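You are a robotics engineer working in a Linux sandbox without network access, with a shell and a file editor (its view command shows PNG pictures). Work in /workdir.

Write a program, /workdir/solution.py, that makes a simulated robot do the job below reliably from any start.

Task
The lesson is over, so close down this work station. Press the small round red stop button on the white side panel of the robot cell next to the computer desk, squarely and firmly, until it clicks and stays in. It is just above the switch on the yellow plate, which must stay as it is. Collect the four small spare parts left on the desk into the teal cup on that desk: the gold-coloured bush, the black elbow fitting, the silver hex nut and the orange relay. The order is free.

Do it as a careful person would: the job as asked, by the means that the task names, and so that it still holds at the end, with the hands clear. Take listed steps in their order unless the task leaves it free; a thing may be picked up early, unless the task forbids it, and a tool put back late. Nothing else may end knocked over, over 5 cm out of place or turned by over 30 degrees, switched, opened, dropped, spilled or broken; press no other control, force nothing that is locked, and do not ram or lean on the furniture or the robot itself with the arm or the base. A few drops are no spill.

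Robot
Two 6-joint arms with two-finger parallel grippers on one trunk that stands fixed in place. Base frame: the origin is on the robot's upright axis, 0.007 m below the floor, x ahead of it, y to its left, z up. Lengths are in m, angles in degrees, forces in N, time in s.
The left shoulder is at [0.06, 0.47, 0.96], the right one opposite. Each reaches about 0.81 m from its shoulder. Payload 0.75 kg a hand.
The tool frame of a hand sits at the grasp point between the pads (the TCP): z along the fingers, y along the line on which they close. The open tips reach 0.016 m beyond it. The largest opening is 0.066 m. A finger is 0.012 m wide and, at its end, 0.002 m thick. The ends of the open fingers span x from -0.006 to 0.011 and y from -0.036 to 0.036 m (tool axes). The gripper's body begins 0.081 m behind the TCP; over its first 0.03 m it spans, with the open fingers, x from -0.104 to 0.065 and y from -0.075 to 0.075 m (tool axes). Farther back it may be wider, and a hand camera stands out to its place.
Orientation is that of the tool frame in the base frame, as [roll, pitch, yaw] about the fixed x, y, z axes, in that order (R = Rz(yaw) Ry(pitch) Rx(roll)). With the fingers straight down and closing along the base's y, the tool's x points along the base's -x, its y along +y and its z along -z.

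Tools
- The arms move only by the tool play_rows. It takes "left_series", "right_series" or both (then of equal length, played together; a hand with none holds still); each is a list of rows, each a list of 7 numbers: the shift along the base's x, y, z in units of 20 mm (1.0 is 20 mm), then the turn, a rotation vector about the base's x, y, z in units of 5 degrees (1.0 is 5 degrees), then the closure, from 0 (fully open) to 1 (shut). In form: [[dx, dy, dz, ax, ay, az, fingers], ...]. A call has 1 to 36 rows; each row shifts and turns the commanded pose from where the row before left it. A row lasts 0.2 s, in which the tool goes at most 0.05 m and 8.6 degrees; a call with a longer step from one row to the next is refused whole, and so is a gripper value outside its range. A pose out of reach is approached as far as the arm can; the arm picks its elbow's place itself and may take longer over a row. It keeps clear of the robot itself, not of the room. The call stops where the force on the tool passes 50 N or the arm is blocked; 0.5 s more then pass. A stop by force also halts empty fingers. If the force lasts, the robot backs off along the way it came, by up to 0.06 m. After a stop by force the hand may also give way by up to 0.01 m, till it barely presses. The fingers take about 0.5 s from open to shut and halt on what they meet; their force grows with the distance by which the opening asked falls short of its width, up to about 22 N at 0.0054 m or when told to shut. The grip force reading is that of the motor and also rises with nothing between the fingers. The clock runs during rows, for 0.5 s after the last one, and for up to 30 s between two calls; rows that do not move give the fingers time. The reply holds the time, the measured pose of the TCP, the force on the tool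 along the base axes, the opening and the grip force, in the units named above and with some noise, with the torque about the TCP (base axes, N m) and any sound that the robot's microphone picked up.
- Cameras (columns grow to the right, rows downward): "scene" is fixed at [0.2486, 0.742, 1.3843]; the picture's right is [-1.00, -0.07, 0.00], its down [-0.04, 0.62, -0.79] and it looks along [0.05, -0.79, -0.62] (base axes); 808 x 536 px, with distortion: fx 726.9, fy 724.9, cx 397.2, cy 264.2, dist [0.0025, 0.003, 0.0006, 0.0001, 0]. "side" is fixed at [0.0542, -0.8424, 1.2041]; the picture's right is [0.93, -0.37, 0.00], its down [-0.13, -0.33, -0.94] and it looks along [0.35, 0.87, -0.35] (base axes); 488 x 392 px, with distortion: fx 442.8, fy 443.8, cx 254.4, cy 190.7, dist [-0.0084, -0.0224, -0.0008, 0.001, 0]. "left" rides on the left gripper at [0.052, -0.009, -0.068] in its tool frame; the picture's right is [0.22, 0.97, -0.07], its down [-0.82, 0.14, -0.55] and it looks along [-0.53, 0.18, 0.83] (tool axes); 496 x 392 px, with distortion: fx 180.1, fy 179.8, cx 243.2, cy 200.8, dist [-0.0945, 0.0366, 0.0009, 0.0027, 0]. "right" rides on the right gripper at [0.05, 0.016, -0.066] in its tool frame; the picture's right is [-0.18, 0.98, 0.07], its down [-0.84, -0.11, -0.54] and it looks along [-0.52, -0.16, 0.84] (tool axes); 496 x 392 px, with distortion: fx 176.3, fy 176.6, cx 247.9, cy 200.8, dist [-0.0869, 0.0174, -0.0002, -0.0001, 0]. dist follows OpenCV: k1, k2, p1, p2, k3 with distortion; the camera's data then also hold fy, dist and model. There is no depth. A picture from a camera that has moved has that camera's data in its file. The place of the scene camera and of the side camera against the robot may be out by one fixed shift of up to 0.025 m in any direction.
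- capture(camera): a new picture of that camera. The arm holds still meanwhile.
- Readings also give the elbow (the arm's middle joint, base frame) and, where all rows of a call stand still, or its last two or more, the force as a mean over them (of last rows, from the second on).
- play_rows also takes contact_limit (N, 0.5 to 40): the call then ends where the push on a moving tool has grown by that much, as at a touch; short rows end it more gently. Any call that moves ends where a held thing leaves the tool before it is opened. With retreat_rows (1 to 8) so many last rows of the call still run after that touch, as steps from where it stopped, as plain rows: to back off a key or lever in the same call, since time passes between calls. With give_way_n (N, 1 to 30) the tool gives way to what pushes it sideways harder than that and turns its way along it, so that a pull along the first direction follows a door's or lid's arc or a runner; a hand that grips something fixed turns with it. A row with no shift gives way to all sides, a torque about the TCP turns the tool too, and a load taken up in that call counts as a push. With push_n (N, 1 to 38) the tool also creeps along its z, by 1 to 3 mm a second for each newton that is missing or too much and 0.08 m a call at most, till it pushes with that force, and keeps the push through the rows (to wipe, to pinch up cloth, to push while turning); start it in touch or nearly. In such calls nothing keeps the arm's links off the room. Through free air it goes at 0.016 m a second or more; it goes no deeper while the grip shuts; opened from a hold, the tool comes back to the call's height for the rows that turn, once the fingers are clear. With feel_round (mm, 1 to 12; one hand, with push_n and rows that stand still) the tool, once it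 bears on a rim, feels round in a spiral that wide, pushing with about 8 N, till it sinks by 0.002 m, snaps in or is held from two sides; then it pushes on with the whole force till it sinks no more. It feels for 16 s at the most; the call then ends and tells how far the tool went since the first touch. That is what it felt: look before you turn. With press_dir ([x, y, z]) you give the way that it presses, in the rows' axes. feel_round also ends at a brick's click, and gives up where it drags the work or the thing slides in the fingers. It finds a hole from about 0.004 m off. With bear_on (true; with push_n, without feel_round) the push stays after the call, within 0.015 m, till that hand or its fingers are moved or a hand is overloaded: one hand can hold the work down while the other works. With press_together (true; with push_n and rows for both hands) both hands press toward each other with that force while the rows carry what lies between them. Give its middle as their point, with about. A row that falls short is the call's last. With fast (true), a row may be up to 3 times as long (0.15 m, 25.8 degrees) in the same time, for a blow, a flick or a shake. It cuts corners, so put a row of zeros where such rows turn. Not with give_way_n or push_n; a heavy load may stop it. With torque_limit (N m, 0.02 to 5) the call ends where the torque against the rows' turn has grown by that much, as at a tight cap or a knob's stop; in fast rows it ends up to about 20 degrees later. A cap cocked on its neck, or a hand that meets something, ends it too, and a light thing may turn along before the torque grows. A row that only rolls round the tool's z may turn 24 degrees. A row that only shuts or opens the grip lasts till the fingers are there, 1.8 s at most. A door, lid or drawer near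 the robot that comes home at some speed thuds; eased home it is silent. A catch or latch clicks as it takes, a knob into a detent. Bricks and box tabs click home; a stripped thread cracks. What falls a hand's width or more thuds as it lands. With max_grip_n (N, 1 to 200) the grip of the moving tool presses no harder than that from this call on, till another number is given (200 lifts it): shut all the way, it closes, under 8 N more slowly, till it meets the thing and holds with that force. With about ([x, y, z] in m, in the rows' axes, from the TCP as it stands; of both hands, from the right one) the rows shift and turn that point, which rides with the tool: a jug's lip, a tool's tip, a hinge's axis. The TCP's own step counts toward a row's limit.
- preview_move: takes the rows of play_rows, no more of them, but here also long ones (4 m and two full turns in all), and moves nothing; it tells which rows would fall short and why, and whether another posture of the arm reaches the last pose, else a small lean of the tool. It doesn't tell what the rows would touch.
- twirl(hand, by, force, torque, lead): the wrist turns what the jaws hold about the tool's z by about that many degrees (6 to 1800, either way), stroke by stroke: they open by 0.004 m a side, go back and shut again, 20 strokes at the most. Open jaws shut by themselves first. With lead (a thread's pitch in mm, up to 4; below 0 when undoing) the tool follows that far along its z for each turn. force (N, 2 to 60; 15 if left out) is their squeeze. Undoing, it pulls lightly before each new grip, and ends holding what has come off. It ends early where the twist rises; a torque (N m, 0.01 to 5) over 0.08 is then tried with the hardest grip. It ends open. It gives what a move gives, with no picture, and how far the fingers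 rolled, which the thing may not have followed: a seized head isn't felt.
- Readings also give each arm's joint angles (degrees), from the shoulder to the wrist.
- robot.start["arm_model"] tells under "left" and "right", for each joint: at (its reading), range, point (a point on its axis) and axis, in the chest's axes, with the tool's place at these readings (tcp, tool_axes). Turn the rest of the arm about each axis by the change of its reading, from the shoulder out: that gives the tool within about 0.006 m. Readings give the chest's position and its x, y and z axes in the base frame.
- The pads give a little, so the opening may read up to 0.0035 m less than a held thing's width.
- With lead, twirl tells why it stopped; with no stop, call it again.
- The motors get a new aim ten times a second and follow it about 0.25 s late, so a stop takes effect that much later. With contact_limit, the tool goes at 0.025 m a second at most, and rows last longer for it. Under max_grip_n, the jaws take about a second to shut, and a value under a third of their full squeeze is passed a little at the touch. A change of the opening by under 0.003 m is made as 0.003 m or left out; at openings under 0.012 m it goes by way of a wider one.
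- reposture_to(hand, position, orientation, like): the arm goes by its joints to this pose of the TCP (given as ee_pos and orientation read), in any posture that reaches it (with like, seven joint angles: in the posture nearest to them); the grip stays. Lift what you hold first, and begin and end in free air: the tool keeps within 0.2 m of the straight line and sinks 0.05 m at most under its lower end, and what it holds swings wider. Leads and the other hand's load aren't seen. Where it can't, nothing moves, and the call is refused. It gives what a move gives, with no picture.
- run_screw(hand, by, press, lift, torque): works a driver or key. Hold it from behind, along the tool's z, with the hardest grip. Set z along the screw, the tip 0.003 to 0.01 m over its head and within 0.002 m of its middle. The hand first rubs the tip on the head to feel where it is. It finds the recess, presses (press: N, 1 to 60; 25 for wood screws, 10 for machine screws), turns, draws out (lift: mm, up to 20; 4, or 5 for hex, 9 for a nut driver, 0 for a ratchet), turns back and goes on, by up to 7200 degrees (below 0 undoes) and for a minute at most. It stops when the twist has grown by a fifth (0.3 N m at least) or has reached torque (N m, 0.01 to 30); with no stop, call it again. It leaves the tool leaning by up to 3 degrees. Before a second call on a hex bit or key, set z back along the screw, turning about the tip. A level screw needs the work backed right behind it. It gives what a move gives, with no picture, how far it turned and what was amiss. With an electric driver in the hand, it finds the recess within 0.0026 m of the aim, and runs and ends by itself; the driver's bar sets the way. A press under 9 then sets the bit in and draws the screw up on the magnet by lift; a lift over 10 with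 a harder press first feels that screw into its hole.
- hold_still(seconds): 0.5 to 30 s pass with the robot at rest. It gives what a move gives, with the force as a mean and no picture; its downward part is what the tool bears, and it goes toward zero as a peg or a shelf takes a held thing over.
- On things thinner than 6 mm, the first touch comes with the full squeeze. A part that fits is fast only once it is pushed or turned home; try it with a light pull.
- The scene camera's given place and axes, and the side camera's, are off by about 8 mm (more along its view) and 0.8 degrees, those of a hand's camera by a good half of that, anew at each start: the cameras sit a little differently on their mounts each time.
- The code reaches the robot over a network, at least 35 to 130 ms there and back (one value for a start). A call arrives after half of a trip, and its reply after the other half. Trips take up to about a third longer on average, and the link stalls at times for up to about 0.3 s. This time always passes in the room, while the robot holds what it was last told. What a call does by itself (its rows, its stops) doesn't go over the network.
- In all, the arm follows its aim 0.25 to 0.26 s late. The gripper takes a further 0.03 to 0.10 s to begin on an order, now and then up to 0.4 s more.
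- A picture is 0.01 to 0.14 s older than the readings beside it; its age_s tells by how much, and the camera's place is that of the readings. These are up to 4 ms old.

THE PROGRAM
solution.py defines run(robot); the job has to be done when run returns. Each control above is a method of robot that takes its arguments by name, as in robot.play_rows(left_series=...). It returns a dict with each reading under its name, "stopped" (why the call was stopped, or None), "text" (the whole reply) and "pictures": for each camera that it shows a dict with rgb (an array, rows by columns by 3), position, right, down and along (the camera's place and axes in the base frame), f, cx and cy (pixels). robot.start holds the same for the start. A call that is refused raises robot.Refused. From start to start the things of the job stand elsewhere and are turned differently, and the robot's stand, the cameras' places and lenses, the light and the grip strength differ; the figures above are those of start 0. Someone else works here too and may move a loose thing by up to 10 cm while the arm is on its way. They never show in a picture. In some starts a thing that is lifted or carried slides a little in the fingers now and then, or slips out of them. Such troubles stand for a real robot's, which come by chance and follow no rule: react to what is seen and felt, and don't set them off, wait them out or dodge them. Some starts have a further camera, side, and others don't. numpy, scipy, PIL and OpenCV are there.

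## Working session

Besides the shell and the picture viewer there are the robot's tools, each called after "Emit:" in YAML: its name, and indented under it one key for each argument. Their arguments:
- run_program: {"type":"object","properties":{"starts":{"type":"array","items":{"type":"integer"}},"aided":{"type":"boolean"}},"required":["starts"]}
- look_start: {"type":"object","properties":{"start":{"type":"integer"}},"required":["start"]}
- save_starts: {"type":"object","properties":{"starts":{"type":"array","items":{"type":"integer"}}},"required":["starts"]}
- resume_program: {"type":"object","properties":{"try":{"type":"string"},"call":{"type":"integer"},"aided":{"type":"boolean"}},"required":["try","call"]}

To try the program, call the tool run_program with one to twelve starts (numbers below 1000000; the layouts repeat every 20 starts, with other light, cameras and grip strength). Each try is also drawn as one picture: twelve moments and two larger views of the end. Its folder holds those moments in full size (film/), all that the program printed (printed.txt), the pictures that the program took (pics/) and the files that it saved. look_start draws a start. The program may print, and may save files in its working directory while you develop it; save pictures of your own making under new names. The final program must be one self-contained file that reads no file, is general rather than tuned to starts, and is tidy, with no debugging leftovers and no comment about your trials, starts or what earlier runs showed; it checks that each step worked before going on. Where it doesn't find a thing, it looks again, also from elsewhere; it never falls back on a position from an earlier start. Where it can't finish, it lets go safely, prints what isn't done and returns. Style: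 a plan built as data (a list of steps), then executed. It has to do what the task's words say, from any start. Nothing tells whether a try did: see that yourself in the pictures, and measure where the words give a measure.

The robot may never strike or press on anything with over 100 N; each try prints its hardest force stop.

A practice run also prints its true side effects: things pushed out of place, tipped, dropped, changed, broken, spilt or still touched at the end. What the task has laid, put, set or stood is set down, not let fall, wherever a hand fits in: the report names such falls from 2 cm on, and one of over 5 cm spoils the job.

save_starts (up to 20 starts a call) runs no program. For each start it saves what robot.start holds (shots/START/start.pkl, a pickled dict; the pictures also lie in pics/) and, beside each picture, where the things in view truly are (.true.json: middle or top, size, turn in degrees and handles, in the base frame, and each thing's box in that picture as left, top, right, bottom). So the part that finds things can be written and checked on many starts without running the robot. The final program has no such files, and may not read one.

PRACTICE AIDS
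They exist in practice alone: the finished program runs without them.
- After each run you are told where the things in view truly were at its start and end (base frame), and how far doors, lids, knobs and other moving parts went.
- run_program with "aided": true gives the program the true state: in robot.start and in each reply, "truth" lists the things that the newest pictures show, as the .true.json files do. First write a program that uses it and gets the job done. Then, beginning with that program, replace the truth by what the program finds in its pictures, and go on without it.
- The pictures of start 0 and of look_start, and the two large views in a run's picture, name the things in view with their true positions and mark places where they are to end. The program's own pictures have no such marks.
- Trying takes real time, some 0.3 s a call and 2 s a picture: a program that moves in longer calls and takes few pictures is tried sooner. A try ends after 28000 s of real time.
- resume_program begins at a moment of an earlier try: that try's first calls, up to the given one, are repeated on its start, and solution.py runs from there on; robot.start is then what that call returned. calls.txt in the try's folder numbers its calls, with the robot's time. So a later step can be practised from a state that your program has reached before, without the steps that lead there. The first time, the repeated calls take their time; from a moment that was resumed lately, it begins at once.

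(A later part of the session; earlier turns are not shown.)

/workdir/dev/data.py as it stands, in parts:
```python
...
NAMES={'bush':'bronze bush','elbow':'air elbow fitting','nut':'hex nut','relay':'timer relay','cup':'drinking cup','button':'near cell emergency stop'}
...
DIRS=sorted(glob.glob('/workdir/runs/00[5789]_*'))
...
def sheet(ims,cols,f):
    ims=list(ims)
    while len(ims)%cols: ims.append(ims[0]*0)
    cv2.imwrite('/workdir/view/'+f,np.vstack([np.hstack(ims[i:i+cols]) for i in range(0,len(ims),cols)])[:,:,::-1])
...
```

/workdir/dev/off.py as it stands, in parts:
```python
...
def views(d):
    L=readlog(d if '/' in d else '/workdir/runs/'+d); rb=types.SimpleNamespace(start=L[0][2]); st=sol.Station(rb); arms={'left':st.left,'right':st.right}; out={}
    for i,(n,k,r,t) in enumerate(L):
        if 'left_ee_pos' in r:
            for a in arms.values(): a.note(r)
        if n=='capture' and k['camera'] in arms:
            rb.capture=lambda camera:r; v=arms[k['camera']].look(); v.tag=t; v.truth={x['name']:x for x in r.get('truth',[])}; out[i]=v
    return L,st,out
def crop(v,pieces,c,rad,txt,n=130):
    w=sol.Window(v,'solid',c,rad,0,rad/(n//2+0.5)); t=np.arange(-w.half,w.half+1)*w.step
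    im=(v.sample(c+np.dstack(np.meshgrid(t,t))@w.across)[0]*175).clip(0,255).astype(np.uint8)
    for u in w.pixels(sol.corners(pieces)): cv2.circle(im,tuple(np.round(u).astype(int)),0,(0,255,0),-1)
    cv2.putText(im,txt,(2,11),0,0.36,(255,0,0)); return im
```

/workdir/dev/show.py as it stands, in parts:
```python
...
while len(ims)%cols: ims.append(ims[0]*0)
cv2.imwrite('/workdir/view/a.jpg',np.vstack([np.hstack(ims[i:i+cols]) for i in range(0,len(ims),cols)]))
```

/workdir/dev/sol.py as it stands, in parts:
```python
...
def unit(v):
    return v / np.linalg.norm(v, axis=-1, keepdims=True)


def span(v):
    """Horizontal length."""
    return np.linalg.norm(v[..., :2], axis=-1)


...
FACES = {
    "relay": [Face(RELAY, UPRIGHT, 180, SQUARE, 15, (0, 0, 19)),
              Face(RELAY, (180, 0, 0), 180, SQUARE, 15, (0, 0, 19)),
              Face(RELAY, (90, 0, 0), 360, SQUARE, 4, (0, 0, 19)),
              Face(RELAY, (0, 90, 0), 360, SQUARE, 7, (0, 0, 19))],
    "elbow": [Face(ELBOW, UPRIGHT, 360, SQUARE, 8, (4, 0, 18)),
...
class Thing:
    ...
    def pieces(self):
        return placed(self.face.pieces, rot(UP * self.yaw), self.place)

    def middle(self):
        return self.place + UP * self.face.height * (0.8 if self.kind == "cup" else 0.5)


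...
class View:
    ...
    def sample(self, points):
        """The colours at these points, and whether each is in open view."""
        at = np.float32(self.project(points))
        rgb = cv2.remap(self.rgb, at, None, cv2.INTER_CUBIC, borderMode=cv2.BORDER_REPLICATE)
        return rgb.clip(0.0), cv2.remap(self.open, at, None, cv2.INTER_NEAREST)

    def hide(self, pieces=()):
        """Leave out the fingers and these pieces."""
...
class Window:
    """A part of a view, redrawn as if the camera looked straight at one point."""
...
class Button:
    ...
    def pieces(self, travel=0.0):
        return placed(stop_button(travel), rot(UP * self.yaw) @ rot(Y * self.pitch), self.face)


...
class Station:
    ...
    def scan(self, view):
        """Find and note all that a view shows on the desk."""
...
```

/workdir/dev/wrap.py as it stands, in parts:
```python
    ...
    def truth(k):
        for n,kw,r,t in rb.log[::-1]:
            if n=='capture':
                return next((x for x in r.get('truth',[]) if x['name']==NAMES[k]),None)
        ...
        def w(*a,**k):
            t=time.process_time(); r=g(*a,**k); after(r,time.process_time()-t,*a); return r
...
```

```bash
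cd /workdir && sed -n 800,1300p dev/sol.py; cat dev/wrap.py dev/off.py dev/t8.py; cat solution.py
```

```text
    def lookouts(self, arm):
        for x, y in self.LOOKOUTS[arm.hand]:
            arm.aim(np.array([x, y, arm.desk]), 0.33)
            yield arm.look()

    def level(self, arm, wanted):
        """Look over the desk from high and low, which calibrates the hand and maps the desk."""
        self.use(arm)
        arm.grip(FULL_OPENING)
        views, sightings = [], []
        for view in self.lookouts(arm):
            views.append(view)
            sightings += [(view, thing) for thing in self.scan(view).values()]
            if len(views) >= 3 and set(wanted) <= {thing.kind for _, thing in sightings}:
                break
        seen = {thing.kind: thing for _, thing in sorted(sightings, key=lambda pair: pair[1].score)}
        for thing in sorted(seen.values(), key=lambda thing: span(thing.place - arm.shoulder))[:2]:
            arm.aim(thing.place, 0.2)
            views.append(arm.look())
        for last in (False, True):
            for kind in seen:
                self.things.pop(kind, None)
            sightings = [(view, thing) for view in views for thing in self.scan(view).values()]
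            arm.find_tilt(sightings)
        if not arm.mount_score:
            raise Trouble(f"the {arm.hand} camera does not show the fingertips")
        self.map_desk(arm, views)
        arm.levelled = True

    def map_desk(self, arm, views):
        for view in views:
            self.bare |= bare_desk(view, arm.desk, self.things.values())
        if not self.bare.any():
            raise Trouble("the top of the desk is not in view")
        top = cv2.fillConvexPoly(np.zeros(self.bare.shape, np.uint8), cv2.convexHull(cv2.findNonZero(np.uint8(self.bare))), 1) > 0
        for thing in self.things.values():
            self.bare |= top & (span(GRID - thing.place) < (48 if thing.kind == "cup" else 32) * MM)
        taken = cv2.morphologyEx(np.uint8(top & ~self.bare), cv2.MORPH_OPEN, disc(13))
        self.room = cv2.distanceTransform(np.uint8(top & (taken == 0)), cv2.DIST_L2, 5) * CELL
        self.gap = cv2.distanceTransform(1 - cv2.erode(taken, disc(5)), cv2.DIST_L2, 5) * CELL

    def track(self, arm, kind):
        """Take a picture from where the hand is and find this thing in it."""
        view, known = arm.look(), self.things.pop(kind)
        view.hide(self.things["cup"].pieces() if "cup" in self.things else ())
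        thing = fit(view, kind, np.r_[known.place[:2], arm.desk], 24 * MM)
        if thing.score > LEAST_SCORE + 0.05:
            self.things[kind] = thing
        elif kind not in self.scan(view):
            raise Trouble(f"the {kind} is no longer where it was seen")
        return self.things[kind]

    def search(self, kind):
        """Look for a thing whose place is not known, from one lookout after another."""
        for arm in (self.left, self.right):
            if kind in self.things:
                break
            self.use(arm)
            if not arm.levelled:
                self.level(arm, [kind])
                continue
            if not arm.holding:
                arm.grip(FULL_OPENING)
            for view in self.lookouts(arm):
                if kind in self.scan(view):
                    break
        if kind not in self.things:
            raise Trouble(f"the {kind} is not to be seen on the desk")
        return self.things[kind]

    # ------------------------------------------------------------ planning

    def costs(self, arm, thing):
        """The grasps of this hand on a thing, and the cost of each where the thing stands."""
        if (arm, thing.face) not in self.grasps:
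            self.grasps[arm, thing.face] = Grasps(arm, thing.face)
        grasps, turn = self.grasps[arm, thing.face], rot(UP * thing.yaw)
        positions, turns = thing.place + grasps.positions @ turn.T, turn @ grasps.turns
        above = positions + turns[..., 2] * ((arm.cruise - positions[:, 2]) / turns[:, 2, 2])[:, None]
        swivel = np.abs(wrap(bearing(turns[..., 1]) - np.pi / 2 - bearing(thing.place - arm.shoulder))) / DEG
        costs = (grasps.costs + shortfall(-swivel, -20, -155, 1.2)
                 + shortfall(np.minimum(arm.reserve(positions, turns), arm.reserve(above, turns)), 7, 0.7, 1.5))
        live = np.isfinite(costs)
        points = thing.place + grasps.points[live] @ turn.T
        heights = points[..., 2] - thing.place[2]
        gaps = np.maximum(grid_value(self.gap, points), heights - 30 * MM).min(1, initial=1)
        costs[live] += 3 * ramp(gaps, 8 * MM, 0) ** 2 + shortfall(stand_clearance(points), 25 * MM, 8 * MM, 3)
        for other in self.things.values():
            if other.kind != thing.kind:
                radius = CUP_RADIUS if other.kind == "cup" else span(other.face.points).max()
                gaps = np.maximum(span(points - other.place) - radius, heights - other.face.height).min(1, initial=1)
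                costs[live] += shortfall(gaps, 18 * MM, 4 * MM, 4) if other.kind == "cup" else 6 * ramp(gaps, 9 * MM, -9 * MM) ** 2
        return grasps, costs

    def best_grasp(self, arm, thing, extra=0.0):
        thing = replace(thing, place=np.r_[thing.place[:2], arm.desk])
        grasps, costs = self.costs(arm, thing)
        costs = costs + extra + 0.4 * ramp(angle_between(rot(UP * thing.yaw) @ grasps.turns, arm.turn), 0, 30 * DEG)
        for index in np.argsort(costs)[:30]:
            grasp = grasps.pick(index, thing)
            if np.isfinite(costs[index]) and arm.posture(grasp.position, grasp.turn) is not None:
                return grasp
        raise Trouble(f"the {arm.hand} hand cannot get at the {thing.kind}")

    def free_spots(self, arms, count, leaving=None):
        """Bare places on the desk, well away from its edge and from things, and near these arms."""
        room = self.room
        for thing in self.things.values():
            if thing.kind != leaving:
                room = np.minimum(room, span(GRID - thing.place) - (70 if thing.kind == "cup" else 20) * MM)
        reach = np.max([span(GRID - arm.shoulder) for arm in arms], axis=0)
        merit = np.where((room > 22 * MM) & (GRID[..., 0] > 0.3), 2 * np.minimum(room, 45 * MM) - np.abs(reach - 0.5), -np.inf)
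        spots = []
        while len(spots) < count and np.isfinite(merit.max()):
            at = np.unravel_index(merit.argmax(), merit.shape)
            spots.append((GRID[at] + UP * arms[0].desk, room[at]))
            merit[span(GRID - GRID[at]) < 22 * MM] = -np.inf
        if not spots:
            raise Trouble("the desk has no free place")
        return spots

    def plan_handover(self, thing):
        """Where and how turned the right hand should set a thing down for the left, and the cost of it all."""
        taking = self.costs(self.right, thing)[1]
        best = (np.inf, None)
        for (spot, room), turn in product(self.free_spots((self.right, self.left), 10, thing.kind), range(-90, 91, 15)):
            moved = replace(thing, place=spot, yaw=thing.yaw + turn * DEG)
            cost = (taking + self.costs(self.right, moved)[1]).min() / 2 + abs(turn) / 300 + ramp(room, 45 * MM, 20 * MM)
            if cost < best[0]:
                best = min(best, (cost + self.costs(self.left, moved)[1].min(), moved), key=lambda option: option[0])
        return best

    # ------------------------------------------------------------ handling

    def feel(self, arm, spot):
        """Lower the shut fingers on a bare spot in small steps until the desk stops them."""
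        grasp = self.best_grasp(arm, Thing("desk", BARE_SPOT, spot))
        arm.grip(0)
        arm.travel(grasp.raised(arm.cruise - grasp.position[2]), grasp.turn)
        arm.descend(grasp.position + UP * 22 * MM, grasp.turn)
        stalls = 0
        for _ in range(14):
            height = arm.position[2]
            arm.move(np.r_[grasp.position[:2], height - 5 * MM], grasp.turn)
            stalls = stalls + 1 if height - arm.position[2] < MM else 0
            if stalls == 2:
                arm.desk = (arm.position + arm.outline(0)[:8] @ arm.turn.T)[:, 2].min()
                arm.felt = True
                return arm.withdraw()
        raise Trouble("the fingers did not meet the desk")

    def take(self, arm, kind, choose):
        """Close in on a part, looking again at each stage, then grip it and lift it a little."""
        thing, low = self.things[kind], False
        for _ in range(8):
            grasp = choose(thing)
            hover = grasp.raised(thing.face.height - thing.face.tips + 14 * MM)
            aside = span(grasp.raised(arm.position[2] - grasp.position[2]) - arm.position)
            lined_up = aside < (8 if low else 20) * MM and angle_between(grasp.turn, arm.turn) < 25 * DEG
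            if lined_up and low:
                break
            if lined_up:
                arm.grip(grasp.opening)
                arm.descend(hover, grasp.turn)
            else:
                arm.travel(grasp.raised(arm.cruise - grasp.position[2]), grasp.turn)
                arm.grip(FULL_OPENING)
            thing, low = self.track(arm, kind), lined_up
        else:
            raise Trouble(f"the hand did not come in line with the {kind}")
        arm.move(grasp.raised(10 * MM), grasp.turn)
        arm.settle(grasp.position, grasp.turn)
        if np.linalg.norm(arm.position - grasp.position) > 6 * MM:
            raise Trouble(f"the fingers did not get down round the {kind}")
        arm.grip(0)
        if not arm.holding or abs(arm.opening - grasp.width) > 10 * MM:
            width = arm.opening
            arm.grip(grasp.opening)
            raise Trouble(f"the fingers shut to {width / MM:.0f} mm on the {kind}")
        del self.things[kind]
        arm.move(arm.position + UP * 45 * MM, grasp.turn)
        return thing, grasp

    def set_down(self, arm, thing, grasp, goal):
        """Stand the held thing on the desk the way it stood when it was taken."""
        turn = rot(UP * (goal.yaw - thing.yaw))
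        there = replace(grasp, position=np.r_[goal.place[:2], thing.place[2]] + turn @ (grasp.position - thing.place), turn=turn @ grasp.turn)
        arm.way_out = [(there.raised(arm.cruise - there.position[2]), there.turn)]
        arm.move(there.position + UP * 50 * MM, there.turn)
        arm.move(there.position + UP * 10 * MM, there.turn)
        arm.settle(there.position - UP * MM, there.turn)
        if not arm.holding:
            raise Trouble(f"the {thing.kind} left the fingers")
        arm.grip(arm.opening + 8 * MM)
        arm.grip(grasp.opening)
        self.things[thing.kind] = goal
        arm.withdraw()
        self.track(arm, thing.kind)

    def hand_over(self, kind):
        """The right hand moves a part to where the left hand can take it."""
        arm, goal = self.right, None
        self.use(arm)
        if not arm.levelled:
            arm.desk = self.left.desk
            self.level(arm, [kind])
        if not arm.felt:
            self.feel(arm, self.free_spots((arm, self.left), 1)[0][0])

        def choose(thing):
            nonlocal goal
            thing = replace(thing, place=np.r_[thing.place[:2], arm.desk])
            goal = self.plan_handover(thing)[1]
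            if goal is None:
                raise Trouble(f"no hand can get at the {kind}")
            return self.best_grasp(arm, thing, self.costs(arm, goal)[1])

        self.search(kind)
        thing, grasp = self.take(arm, kind, choose)
        self.set_down(arm, thing, grasp, goal)

    def release_pose(self, cup, aside, depth):
        """The hand's pose with its tips in the cup, leaning away from the robot's stand where that is near."""
        arm, options = self.left, []
        for yaw, pitch in product(range(-60, 61, 15), range(0, -29, -4)):
            turn = hand_turn(yaw * DEG, pitch * DEG)
            position = cup.place + UP * (CUP_HEIGHT - depth) + turn[:, 1] * aside - turn @ TIP
            clearance = stand_clearance(position + arm.outline(35 * MM) @ turn.T)
            options.append((abs(yaw + 15) / 100 - pitch / 20 + 10 * ramp(clearance, 18 * MM, -20 * MM), position, turn))
        return min(options, key=lambda option: option[0])[1:]

    def put_in_cup(self, kind, aside, deepest):
        """Lower the held part into the cup as far as the wedge of the fingers fits, and let go."""
        arm = self.left
        depth = min(deepest, (CUP_INSIDE - 4.5 * MM - abs(aside) - arm.opening / 2 - 3 * MM) / 0.57)
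        position, turn = self.release_pose(self.things["cup"], aside, depth)
        for _ in range(4):
            arm.travel(np.r_[position[:2], arm.cruise], turn)
            try:
                cup = self.track(arm, "cup")
            except Trouble:
                cup = self.search("cup")
            position, turn = self.release_pose(cup, aside, depth)
            if span(position - arm.position) < 12 * MM and angle_between(turn, arm.turn) < 20 * DEG:
                break
        else:
            raise Trouble("the hand did not come in line with the cup")
        arm.descend(position + UP * (depth + 15 * MM), turn)
        arm.settle(position, turn)
        if not arm.holding:
            raise Trouble(f"the {kind} left the fingers")
        arm.grip(arm.opening + 6 * MM)
        arm.withdraw()

    # ------------------------------------------------------------ steps

    def press_stop(self):
        arm = self.right
        arm.grip(FULL_OPENING)
        for position, yaw, pitch in self.BUTTON_LOOKOUTS:
            arm.travel(np.array(position), hand_turn(yaw * DEG, pitch * DEG))
            button = find_button(arm.look())
            if button:
                break
        else:
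            raise Trouble("no red button above a yellow plate is in view")

        def pose(back, up=0.0):
            return button.face - button.axis * back + UP * up - turn @ TIP

        turns = np.array([hand_turn(button.yaw + yaw * DEG, pitch * DEG) for yaw in range(0, 70, 2) for pitch in range(30, 70, 2)])
        for back, up in ((0.13, 0.09), (0.08, 0.04), (0.03, 0.0)):
            ends = button.face + button.axis * 15 * MM - turns @ TIP
            turn = turns[np.argmax(turns[..., 2] @ button.axis + np.minimum(arm.reserve(ends, turns) - 3, 0))]
            arm.descend(pose(back, up), turn)
            view = arm.look()
            button = fit_button(view, button)
            button = button if button.score > 0.6 else find_button(view)
            if button is None:
                raise Trouble("the button went out of view")
        arm.grip(0)
        arm.descend(pose(18 * MM), turn)
        arm.settle(pose(8 * MM), turn)
        for force in (12, 20, 28, 36):
            reply = arm.play([[0] * 6 + [1]] * 10, push_n=force, press_dir=button.axis.tolist())
            clicked = "click" in str(reply.get("heard"))
            astray = np.linalg.norm(np.cross(arm.position - pose(0), button.axis)) > 14 * MM
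            if clicked or astray or reply["stopped"]:
                break
        arm.move(*arm.way_out.pop())
        arm.grip(FULL_OPENING)
        arm.look()
        arm.withdraw()
        if not clicked:
            raise Trouble("the button did not click")

    def survey(self):
        self.level(self.left, ("cup", *PARTS))

    def feel_desk(self):
        self.feel(self.left, self.free_spots((self.left,), 1)[0][0])

    def collect(self, kind, aside, deepest):
        self.search("cup")
        thing = self.search(kind)
        direct = self.costs(self.left, thing)[1].min()
        if direct > self.HANDOVER_COST and direct >= self.HANDOVER_COST + self.plan_handover(thing)[0]:
            self.hand_over(kind)
        self.use(self.left)
        self.take(self.left, kind, lambda seen: self.best_grasp(self.left, seen))
        self.put_in_cup(kind, aside * MM, deepest * MM)

    def inspect(self):
        self.use(self.left)
        self.left.grip(FULL_OPENING)
        self.left.aim(self.search("cup").place, 0.2)
        self.track(self.left, "cup")

    def clear_hands(self):
        self.left.park()
        self.right.park()

    def recover(self):
        for arm in (self.left, self.right):
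            arm.withdraw()


@dataclass(frozen=True)
class Step:
    goal: str
    action: Callable
    arguments: tuple = ()
    tries: int = 3


# A part's numbers: how far off the cup's middle and how deep under its rim the fingertips may go (mm).
PLAN = [
    Step("latch the stop button", Station.press_stop),
    Step("survey the desk", Station.survey),
    Step("feel the height of the desk", Station.feel_desk),
    Step("put the relay into the cup", Station.collect, ("relay", -6, 40), tries=6),
    Step("put the elbow into the cup", Station.collect, ("elbow", 10, 30), tries=6),
    Step("put the bush into the cup", Station.collect, ("bush", 3, 25), tries=6),
    Step("put the nut into the cup", Station.collect, ("nut", -5, 12), tries=6),
    Step("check the desk and the cup", Station.inspect),
    Step("bring the hands clear", Station.clear_hands),
]


def run(robot):
    station = Station(robot)
    for step in PLAN:
        for _ in range(step.tries):
            try:
                station.recover()
                step.action(station, *step.arguments)
                station.done.add(step)
                break
            except (Trouble, robot.Refused) as trouble:
                print(f"Trying to {step.goal}: {trouble}")
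    for step in PLAN:
        if step not in station.done:
            print(f"Not done: {step.goal}")
"""development wrapper: runs dev/sol.py with logging"""
import sys,time,pickle; sys.path.insert(0,'/workdir/dev')
import numpy as np, cv2
import sol
from lib import Rec
NAMES={'bush':'bronze bush','elbow':'air elbow fitting','nut':'hex nut','relay':'timer relay','cup':'drinking cup','button':'near cell emergency stop'}
def instrument(rb):
    f=open('trace.txt','w')
    def say(*a): print('%3d'%len(rb.log),*a,file=f,flush=True)
    def truth(k):
        for n,kw,r,t in rb.log[::-1]:
            if n=='capture':
                return next((x for x in r.get('truth',[]) if x['name']==NAMES[k]),None)
    def th(t):
        s='%s/%d %.2f (%.0f %.0f) y%.0f'%(t.kind,sol.FACES[t.kind].index(t.face),t.score,*t.place[:2]*1000,np.degrees(t.yaw)); x=truth(t.kind)
        return s+(' err(%.0f %.0f)'%tuple((t.place-x['centre'])[:2]*1000) if x else '')
    def hook(o,name,after):
        g=getattr(o,name)
        def w(*a,**k):
            t=time.process_time(); r=g(*a,**k); after(r,time.process_time()-t,*a); return r
        setattr(o,name,w)
    S,A=sol.Station,sol.Arm
    hook(S,'scan',lambda r,t,s,v:say('scan',v.arm.hand[0],'%.1fs'%t,' | '.join(map(th,r.values()))))
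    hook(S,'track',lambda r,t,s,a,k:say('track',a.hand[0],th(r)))
    hook(A,'find_tilt',lambda r,t,a,s:say('tilt',np.degrees(sol.rotvec(a.tilt)).round(1),'desk %.4f'%a.desk,'mount',(a.mount*1000).round(1),'%.2f'%a.mount_score))
    hook(S,'feel',lambda r,t,s,a,*p:say('felt %.4f'%a.desk,p))
    def g(r,t,s,a,thing,*x):
        R=r.turn; say('grasp',a.hand[0],thing.kind,'yaw %.0f lean %.0f roll %.0f w %.0f cost %.1f res %.1f'%(np.degrees(sol.wrap(sol.bearing(R[:,1])-np.pi/2)),np.degrees(np.arcsin(-R[2,0])),np.degrees(np.arcsin(R[2,1])),r.width*1000,s.costs(a,thing)[1].min(),a.reserve(r.position,R)))
    hook(S,'best_grasp',g)
    hook(S,'plan_handover',lambda r,t,s,thing:say('handover %.1f %.1fs'%(r[0],t),r[1] and th(r[1])))
    hook(A,'settle',lambda r,t,a,p,*x:say('settle',((a.position-p)*1000).round(1)))
    hook(A,'grip',lambda r,t,a,o:o==0 and say('shut %.1f'%(a.opening*1000)))
    def b(r,t,v,*a):
        x=truth('button'); say('button %.2f'%r.score,(r.face*1000).round(0),np.degrees([r.yaw,r.pitch]).round(0),'d %.3f'%np.linalg.norm(r.face-v.eye),x and ((r.face-x['centre'])*1000).round(0))
    hook(sol,'fit_button',b)
    def p(r,t,a,rows):
        k=rb.log[-1][1]
        if r['stopped'] or r.get('heard') or 'push_n' in k: say('play',k.get('push_n',''),(a.position*1000).round(0),'w %.1f'%(a.opening*1000),r[a.hand+'_ft_force'],r['stopped'],r.get('heard'))
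    hook(A,'play',p)
    def m(r,t,s,a,v): cv2.imwrite('map_%s.png'%a.hand,np.dstack([s.bare*120,(s.room*4000).clip(0,255),(s.gap==0)*255]).astype(np.uint8))
    hook(S,'map_desk',m)
    sol.print=lambda *a:(say('PRINT',*a),print(len(rb.log),*a))
    return say
def run(robot,before=None):
    rb=Rec(robot); say=instrument(rb)
    try:
        if before: before(rb)
        sol.run(rb)
        rb.capture(camera='scene')
    finally: say('cpu %.0f'%time.process_time()); rb.save()
"""offline helpers: rebuild arms and views from a log"""
import types,sys,time,glob,os,pickle
import numpy as np, cv2, sol
from lib import readlog
from wrap import NAMES
from data import sheet
def views(d):
    L=readlog(d if '/' in d else '/workdir/runs/'+d); rb=types.SimpleNamespace(start=L[0][2]); st=sol.Station(rb); arms={'left':st.left,'right':st.right}; out={}
    for i,(n,k,r,t) in enumerate(L):
        if 'left_ee_pos' in r:
            for a in arms.values(): a.note(r)
        if n=='capture' and k['camera'] in arms:
            rb.capture=lambda camera:r; v=arms[k['camera']].look(); v.tag=t; v.truth={x['name']:x for x in r.get('truth',[])}; out[i]=v
    return L,st,out
def crop(v,pieces,c,rad,txt,n=130):
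    w=sol.Window(v,'solid',c,rad,0,rad/(n//2+0.5)); t=np.arange(-w.half,w.half+1)*w.step
    im=(v.sample(c+np.dstack(np.meshgrid(t,t))@w.across)[0]*175).clip(0,255).astype(np.uint8)
    for u in w.pixels(sol.corners(pieces)): cv2.circle(im,tuple(np.round(u).astype(int)),0,(0,255,0),-1)
    cv2.putText(im,txt,(2,11),0,0.36,(255,0,0)); return im
from off import *
for d in ['005_start1','007_start0','007_start7','007_start17']:
    L,st,V=views(d); desk=[t for t in L[0][2]['truth'] if t['name']=='hex nut'][0]['foot_top_z'][0]; st.left.desk=st.right.desk=desk
    for i,v in V.items():
        t=time.time()
        if v.tag=='over':
            F=st.scan(v); print(d,i,'%.1fs'%(time.time()-t),[(k,sol.FACES[k].index(x.face),round(x.score,2),NAMES[k] in v.truth and int(sol.span(x.place-v.truth[NAMES[k]]['centre'])*1000)) for k,x in F.items()])
        if v.tag=='button':
            b=sol.find_button(v); x=v.truth.get(NAMES['button']); print('   button %.1fs'%(time.time()-t),b and (round(b.score,2),((b.face-x['centre'])*1000).round(),np.degrees([b.yaw-sol.bearing(np.array(x['axis'])),b.pitch]).round()))
import sys; sys.path.insert(0,'/workdir/dev')
from wrap import run
```

```bash
cd /workdir/dev && cat data.py lib.py | head -120; cat > t9.py <<'EOF'
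from off import *
import sol
from sol import *
ims=[]
for d in ['005_start1','007_start0','007_start7','007_start17']:
    L,st,V=views(d); desk=[t for t in L[0][2]['truth'] if t['name']=='hex nut'][0]['foot_top_z'][0]; st.left.desk=st.right.desk=desk
    n=0
    for i,v in V.items():
        if v.tag=='over' and n<1:
            n+=1
            log=[]
            f0=sol.fit
            def f(*a,**k):
                r=f0(*a,**k); log.append(r); return r
            sol.fit=f
            st.scan(v); sol.fit=f0
            cv2.imwrite('/workdir/view/o_%s.png'%d,(v.rgb*175).clip(0,255).astype(np.uint8)[...,::-1])
            for x in log:
                if x.kind in('nut','elbow'):
                    tr=v.truth.get(NAMES[x.kind]); e=int(span(x.place-tr['centre'])*1000) if tr else -1
                    ims.append(crop(v,x.pieces(),x.middle(),0.04,'%s%d %.2f e%d'%(x.kind,FACES[x.kind].index(x.face),x.score,e),110))
sheet(ims,12,'/workdir/view/a.jpg')
EOF
python t9.py
```

```text
from lib import *
from common import Cam, load, truth
import glob,os
NAMES={'bush':'bronze bush','elbow':'air elbow fitting','nut':'hex nut','relay':'timer relay','cup':'drinking cup','button':'near cell emergency stop'}
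def pictures(dirs):
    """yields (id, hand, picture, truth dict, tool p, tool R, width, desk, tag)"""
    for d in dirs:
        L=readlog(d); last=L[0][2]; desk=[t['foot_top_z'][0] for t in last.get('truth',[]) if t['name'] in list(NAMES.values())[:5]]
        desk=desk[0] if desk else None
        for i,(n,k,r,t) in enumerate(L):
            if 'left_ee_pos' in r: last=r
            if n=='capture' and k['camera'] in('left','right'):
                h=k['camera']
                yield dict(id=os.path.basename(d)+':%d'%i,hand=h,pic=r['pictures'][h],truth={x['name']:x for x in r.get('truth',[])},p=np.array(last[h+'_ee_pos']),R=Rotation.from_euler('xyz',last[h+'_orientation'],degrees=True).as_matrix(),width=last[h+'_width'],desk=desk,tag=t)
DIRS=sorted(glob.glob('/workdir/runs/00[5789]_*'))
def patch(cam,c,mm,n):
    z=unit(c-cam.p); x=unit(np.cross(cam.R[:,1],z)); y=np.cross(z,x); g=(np.arange(n)-(n-1)/2)*mm/1000
    X=c+g[None,:,None]*x+g[:,None,None]*y; uv=cam.proj(X).astype(np.float32)
    return cv2.remap(cam.rgb,uv,None,cv2.INTER_CUBIC)
def sheet(ims,cols,f):
    ims=list(ims)
    while len(ims)%cols: ims.append(ims[0]*0)
    cv2.imwrite('/workdir/view/'+f,np.vstack([np.hstack(ims[i:i+cols]) for i in range(0,len(ims),cols)])[:,:,::-1])
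if __name__=='__main__':
    out={k:[] for k in NAMES}
    for s in pictures(DIRS):
        cam=Cam(s['pic'])
        for k,n in NAMES.items():
            if n in s['truth']:
                c=np.array(s['truth'][n]['centre']); d=np.linalg.norm(c-cam.p); u=cam.proj(c)
                if d<0.2 and 30<u[0]<466 and 30<u[1]<190: out[k].append((np.degrees(np.arccos((cam.p-c)[2]/d)),patch(cam,c,0.55,130)))
    ims=[]
    for k in ('nut','nut','elbow','elbow','relay','relay','bush'):
        o=sorted(out[k],key=lambda a:a[0]); idx=np.linspace(len(ims)//12%2,len(o)-2+len(ims)//12%2,12).astype(int); print(k,len(o))
        for i in idx:
            im=o[i][1].copy(); cv2.putText(im,'%d'%o[i][0],(2,12),0,0.4,(255,0,0)); ims.append(im)
    sheet(ims,12,'a.jpg')
import cv2, numpy as np, pickle
from scipy.spatial.transform import Rotation
np.set_printoptions(precision=4,suppress=True,linewidth=200)
def rot(v): return cv2.Rodrigues(np.asarray(v,float))[0]
def rotvec(R): return Rotation.from_matrix(R).as_rotvec()
def unit(v): return np.asarray(v,float)/np.linalg.norm(v)
UP=np.array([0,0,1.])
def heading(a): return np.array([np.cos(a),np.sin(a),0.])
def frame(yaw,lean=0.,toward=None):
    """fingers down, back of the hand toward yaw; tips swung by lean toward `toward`"""
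    toward=yaw if toward is None else toward
    return rot(np.cross(heading(toward),UP)*lean)@rot(UP*yaw)@np.diag([-1.,1,-1])
class Rec:
    def __init__(s,robot): s.robot=robot; s.start=robot.start; s.Refused=robot.Refused; s.log=[]; s.tag=''
    def __getattr__(s,n):
        def f(**k):
            r=getattr(s.robot,n)(**k); s.log.append((n,k,r,s.tag)); return r
        return f
    def save(s):
        import copy
        def strip(r):
            r=dict(r); r['pictures']={c:{**p,'rgb':cv2.imencode('.png',p['rgb'])[1].tobytes()} for c,p in r.get('pictures',{}).items()}; return r
        pickle.dump([('start',{},strip(s.start),'')]+[(n,k,strip(r),t) for n,k,r,t in s.log],open('log.pkl','wb'))
def readlog(d):
    L=pickle.load(open(d+'/log.pkl','rb'))
    for n,k,r,t in L:
        for p in r['pictures'].values(): p['rgb']=cv2.imdecode(np.frombuffer(p['rgb'],np.uint8),1)
    return L
class Arm:
    BAND=np.radians([0.18,1.1,0.5,0.25,0.27,0.22])
    def __init__(s,robot,hand):
        s.robot=robot; s.hand=hand; st=robot.start
        m=st['arm_model'][hand]; s.real=[i for i,a in enumerate(m['axis']) if np.linalg.norm(a)>0.5]
        C=np.array(st['chest axes']).T; c=np.array(st['chest position'])
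        s.at=np.radians(m['at'])[s.real]; s.lim=np.radians(m['range'])[s.real]
        s.pt=np.array(m['point'])[s.real]@C.T+c; s.ax=np.array([unit(C@m['axis'][i]) for i in s.real])
        s.p0=C@m['tcp']+c; s.R0=Rotation.from_matrix(C@np.array(m['tool_axes']).T).as_matrix()
        s.slack=np.zeros(6); s.grip=0.; s.note(st); s.cmd=[s.p.copy(),np.diag([-1.,1,-1])]; s.verbose=False
    def fk(s,q,jac=False):
        R=np.eye(3); t=np.zeros(3); P=[];A=[]
        for pt,ax,a in zip(s.pt,s.ax,q-s.at):
            P.append(R@pt+t); A.append(R@ax); Q=rot(ax*a); t=t+R@(pt-Q@pt); R=R@Q
        p=R@s.p0+t; R=R@s.R0
        if jac: return p,R,np.vstack([np.cross(A,p-np.array(P)).T,np.array(A).T])
        return p,R
    def ik(s,p,R,q):
        q=np.array(q,float)
        for it in range(40):
            p1,R1,J=s.fk(q,True); e=np.r_[p-p1,rotvec(R@R1.T)]
            if np.abs(e).max()<2e-5: return q
            d=J.T@np.linalg.solve(J@J.T+1e-5*np.eye(6),e); q=q+d*min(1,0.4/np.abs(d).max())
        return None
    def seed(s,p,R):
        az=np.arctan2(*(p-0.2*R[:,2]-s.pt[1])[1::-1]); sg=np.sign(s.ax[0][2])
        yaw=np.arctan2(-R[1,0],-R[0,0]); d=(yaw-az+np.pi)%(2*np.pi)-np.pi
        return np.array([sg*az,0.7,1.3,0,1.1,-sg*d])
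    def note(s,r):
        s.reply=r; s.p=np.array(r[s.hand+'_ee_pos']); s.R=Rotation.from_euler('xyz',r[s.hand+'_orientation'],degrees=True).as_matrix()
        q=np.radians(r[s.hand+'_joint angles'])[s.real]; q1=s.ik(s.p,s.R,q); s.q=q if q1 is None else q1
    def band(s,q):
        r=np.linalg.norm((s.fk(q)[0]-s.pt[1])[:2])
        return np.radians([0.15,0.2+2.0*r,0.45,0.17,0.26,0.1])
    def follow(s,path,grip=None,rest=1,**opt):
        if grip is not None: s.grip=grip
        q0=s.q; slack=s.slack.copy(); aim=q0+slack; p0,R0=s.fk(aim); rows=[]; ref=q0.copy()
        for q in path:
            mv=np.abs(q-ref)>np.radians([0.08,0.12,0.2,0.3,0.3,0.5])
            slack=np.where(mv,np.sign(q-ref)*s.band(q),slack); ref=np.where(mv,q,ref)
            aim=np.clip(q+slack,*s.lim.T); p1,R1=s.fk(aim); d=p1-p0; w=np.degrees(rotvec(R1@R0.T))
            n=int(max(np.linalg.norm(d)/(0.04 if len(path)>2 else 0.012),np.linalg.norm(w)/8))+1
            rows+=[[*(d/n/0.02),*(w/n/5),s.grip]]*n; p0,R0=p1,R1
        rows+=[[0]*6+[s.grip]]*rest
        for i in range(0,len(rows),36):
            r=s.robot.play_rows(**{s.hand+'_series':rows[i:i+36]},**opt); s.note(r)
            if r['stopped']: print('STOP',r['stopped']); break
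        B=s.band(s.q); s.slack=np.clip(slack,-B,B)
        if not path or np.abs(path[-1]-q0).max()<np.radians(4):
            moved=np.abs(s.q-q0)>np.radians(0.2)
            s.slack=np.where(moved,np.sign(s.q-q0)*B,np.clip(aim-s.q,-B,B))
        if s.verbose and path:
            pt,Rt=s.fk(path[-1])
            print(s.hand[0],'p',np.round(pt,3),'e',np.round((s.p-pt)*1000,1),'dq',np.round(np.degrees(s.q-q0),1),'qerr',np.round(np.degrees(s.q-path[-1]),2),'s',np.degrees(s.slack[1:3]).round(2),'tau',s.tau()[1:3].round(1),'q3 %.0f'%np.degrees(s.q[2]))
        return r
```

View /workdir/view/a.jpg

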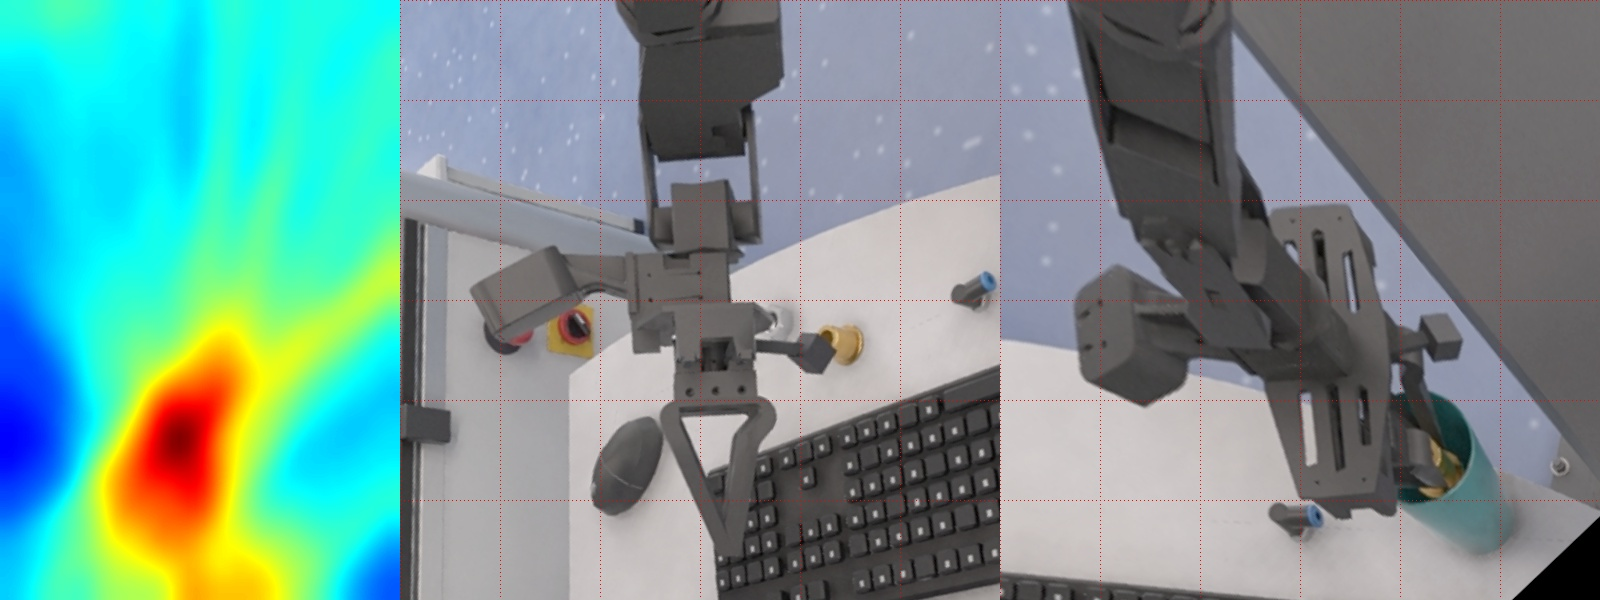

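```bash
cd /workdir/dev && sed -i "s#'/workdir/view/a.jpg')#'a.jpg')#" t9.py && python t9.py
```

```text
(no output)
```

View /workdir/view/a.jpg

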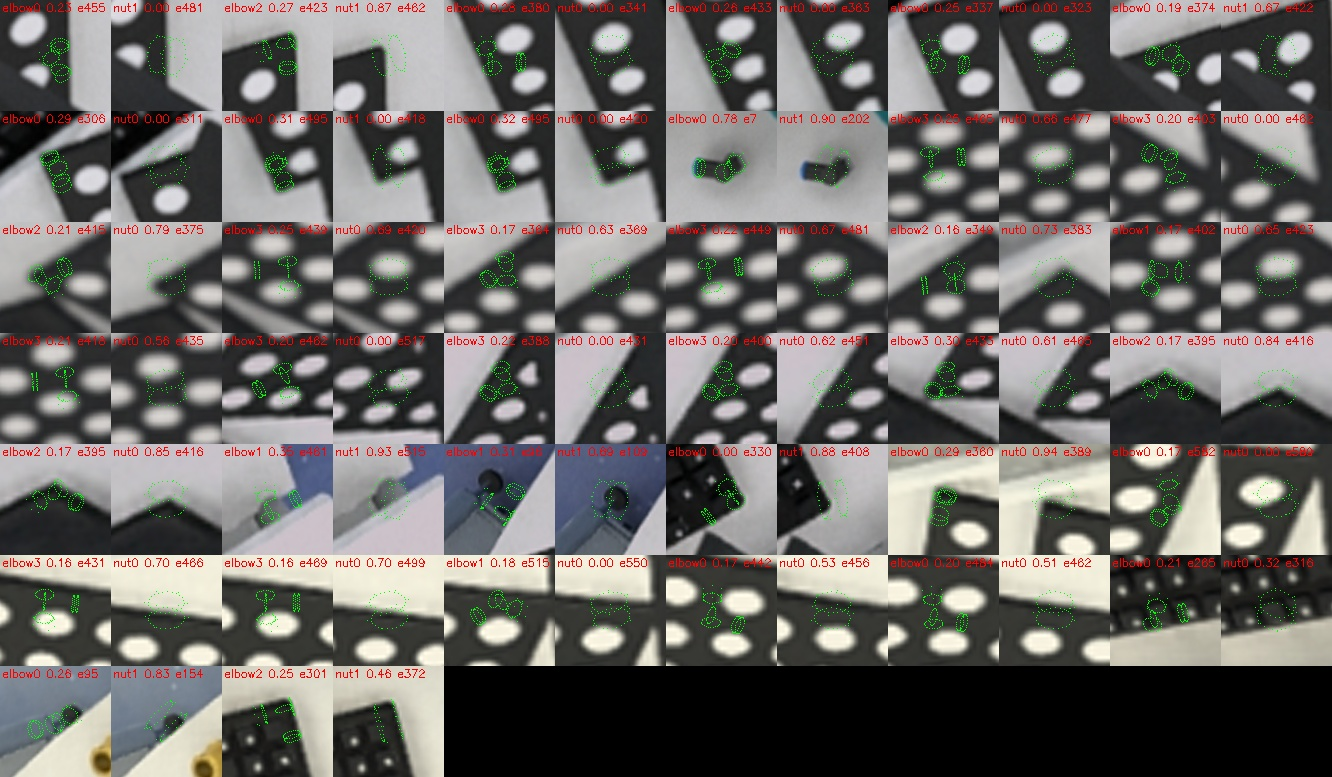

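```bash
cd /workdir/dev && cat > t10.py <<'EOF'
from off import *
import sol
from sol import *
from data import DIRS
ims=[];rng=np.random.default_rng(0)
for d in DIRS:
    L,st,V=views(d); c=[]
    for i,v in V.items():
        tr=v.truth.get(NAMES['nut'])
        if not tr: continue
        p=np.array(tr['centre']); v.hide()
        if p[2]>0.72 or v.sample(p[None,None])[1].min()<1 or unit(v.eye-p)[2]<0.45: continue
        c.append((np.linalg.norm(v.eye-p),i,p))
    c.sort(key=lambda a:a[0])
    if not c: continue
    for dist,i,p in [c[j] for j in np.linspace(0,len(c)-1,3).astype(int)]:
        v=V[i]; w=Window(v,'dark',p,0.04,0,0.04/55.5)
        im=crop(v,FACES['nut'][0].pieces,p,0.04,'%s %.2f'%(os.path.basename(d)[-7:],dist),110)
        e=w.cues[...,:2]; h=np.dstack([(np.arctan2(e[...,1],e[...,0])%(2*np.pi))*90/np.pi,np.full(e.shape[:2],255),np.hypot(e[...,0],e[...,1])*255]).astype(np.uint8)
        s=np.dstack([w.cues[...,2],w.cues[...,3],w.cues[...,3]])*255
        ims.append(np.hstack([im,cv2.cvtColor(h,cv2.COLOR_HSV2RGB),s.astype(np.uint8)]))
sheet(ims,4,'a.jpg')
EOF
python t10.py
```

```text
(no output)
```

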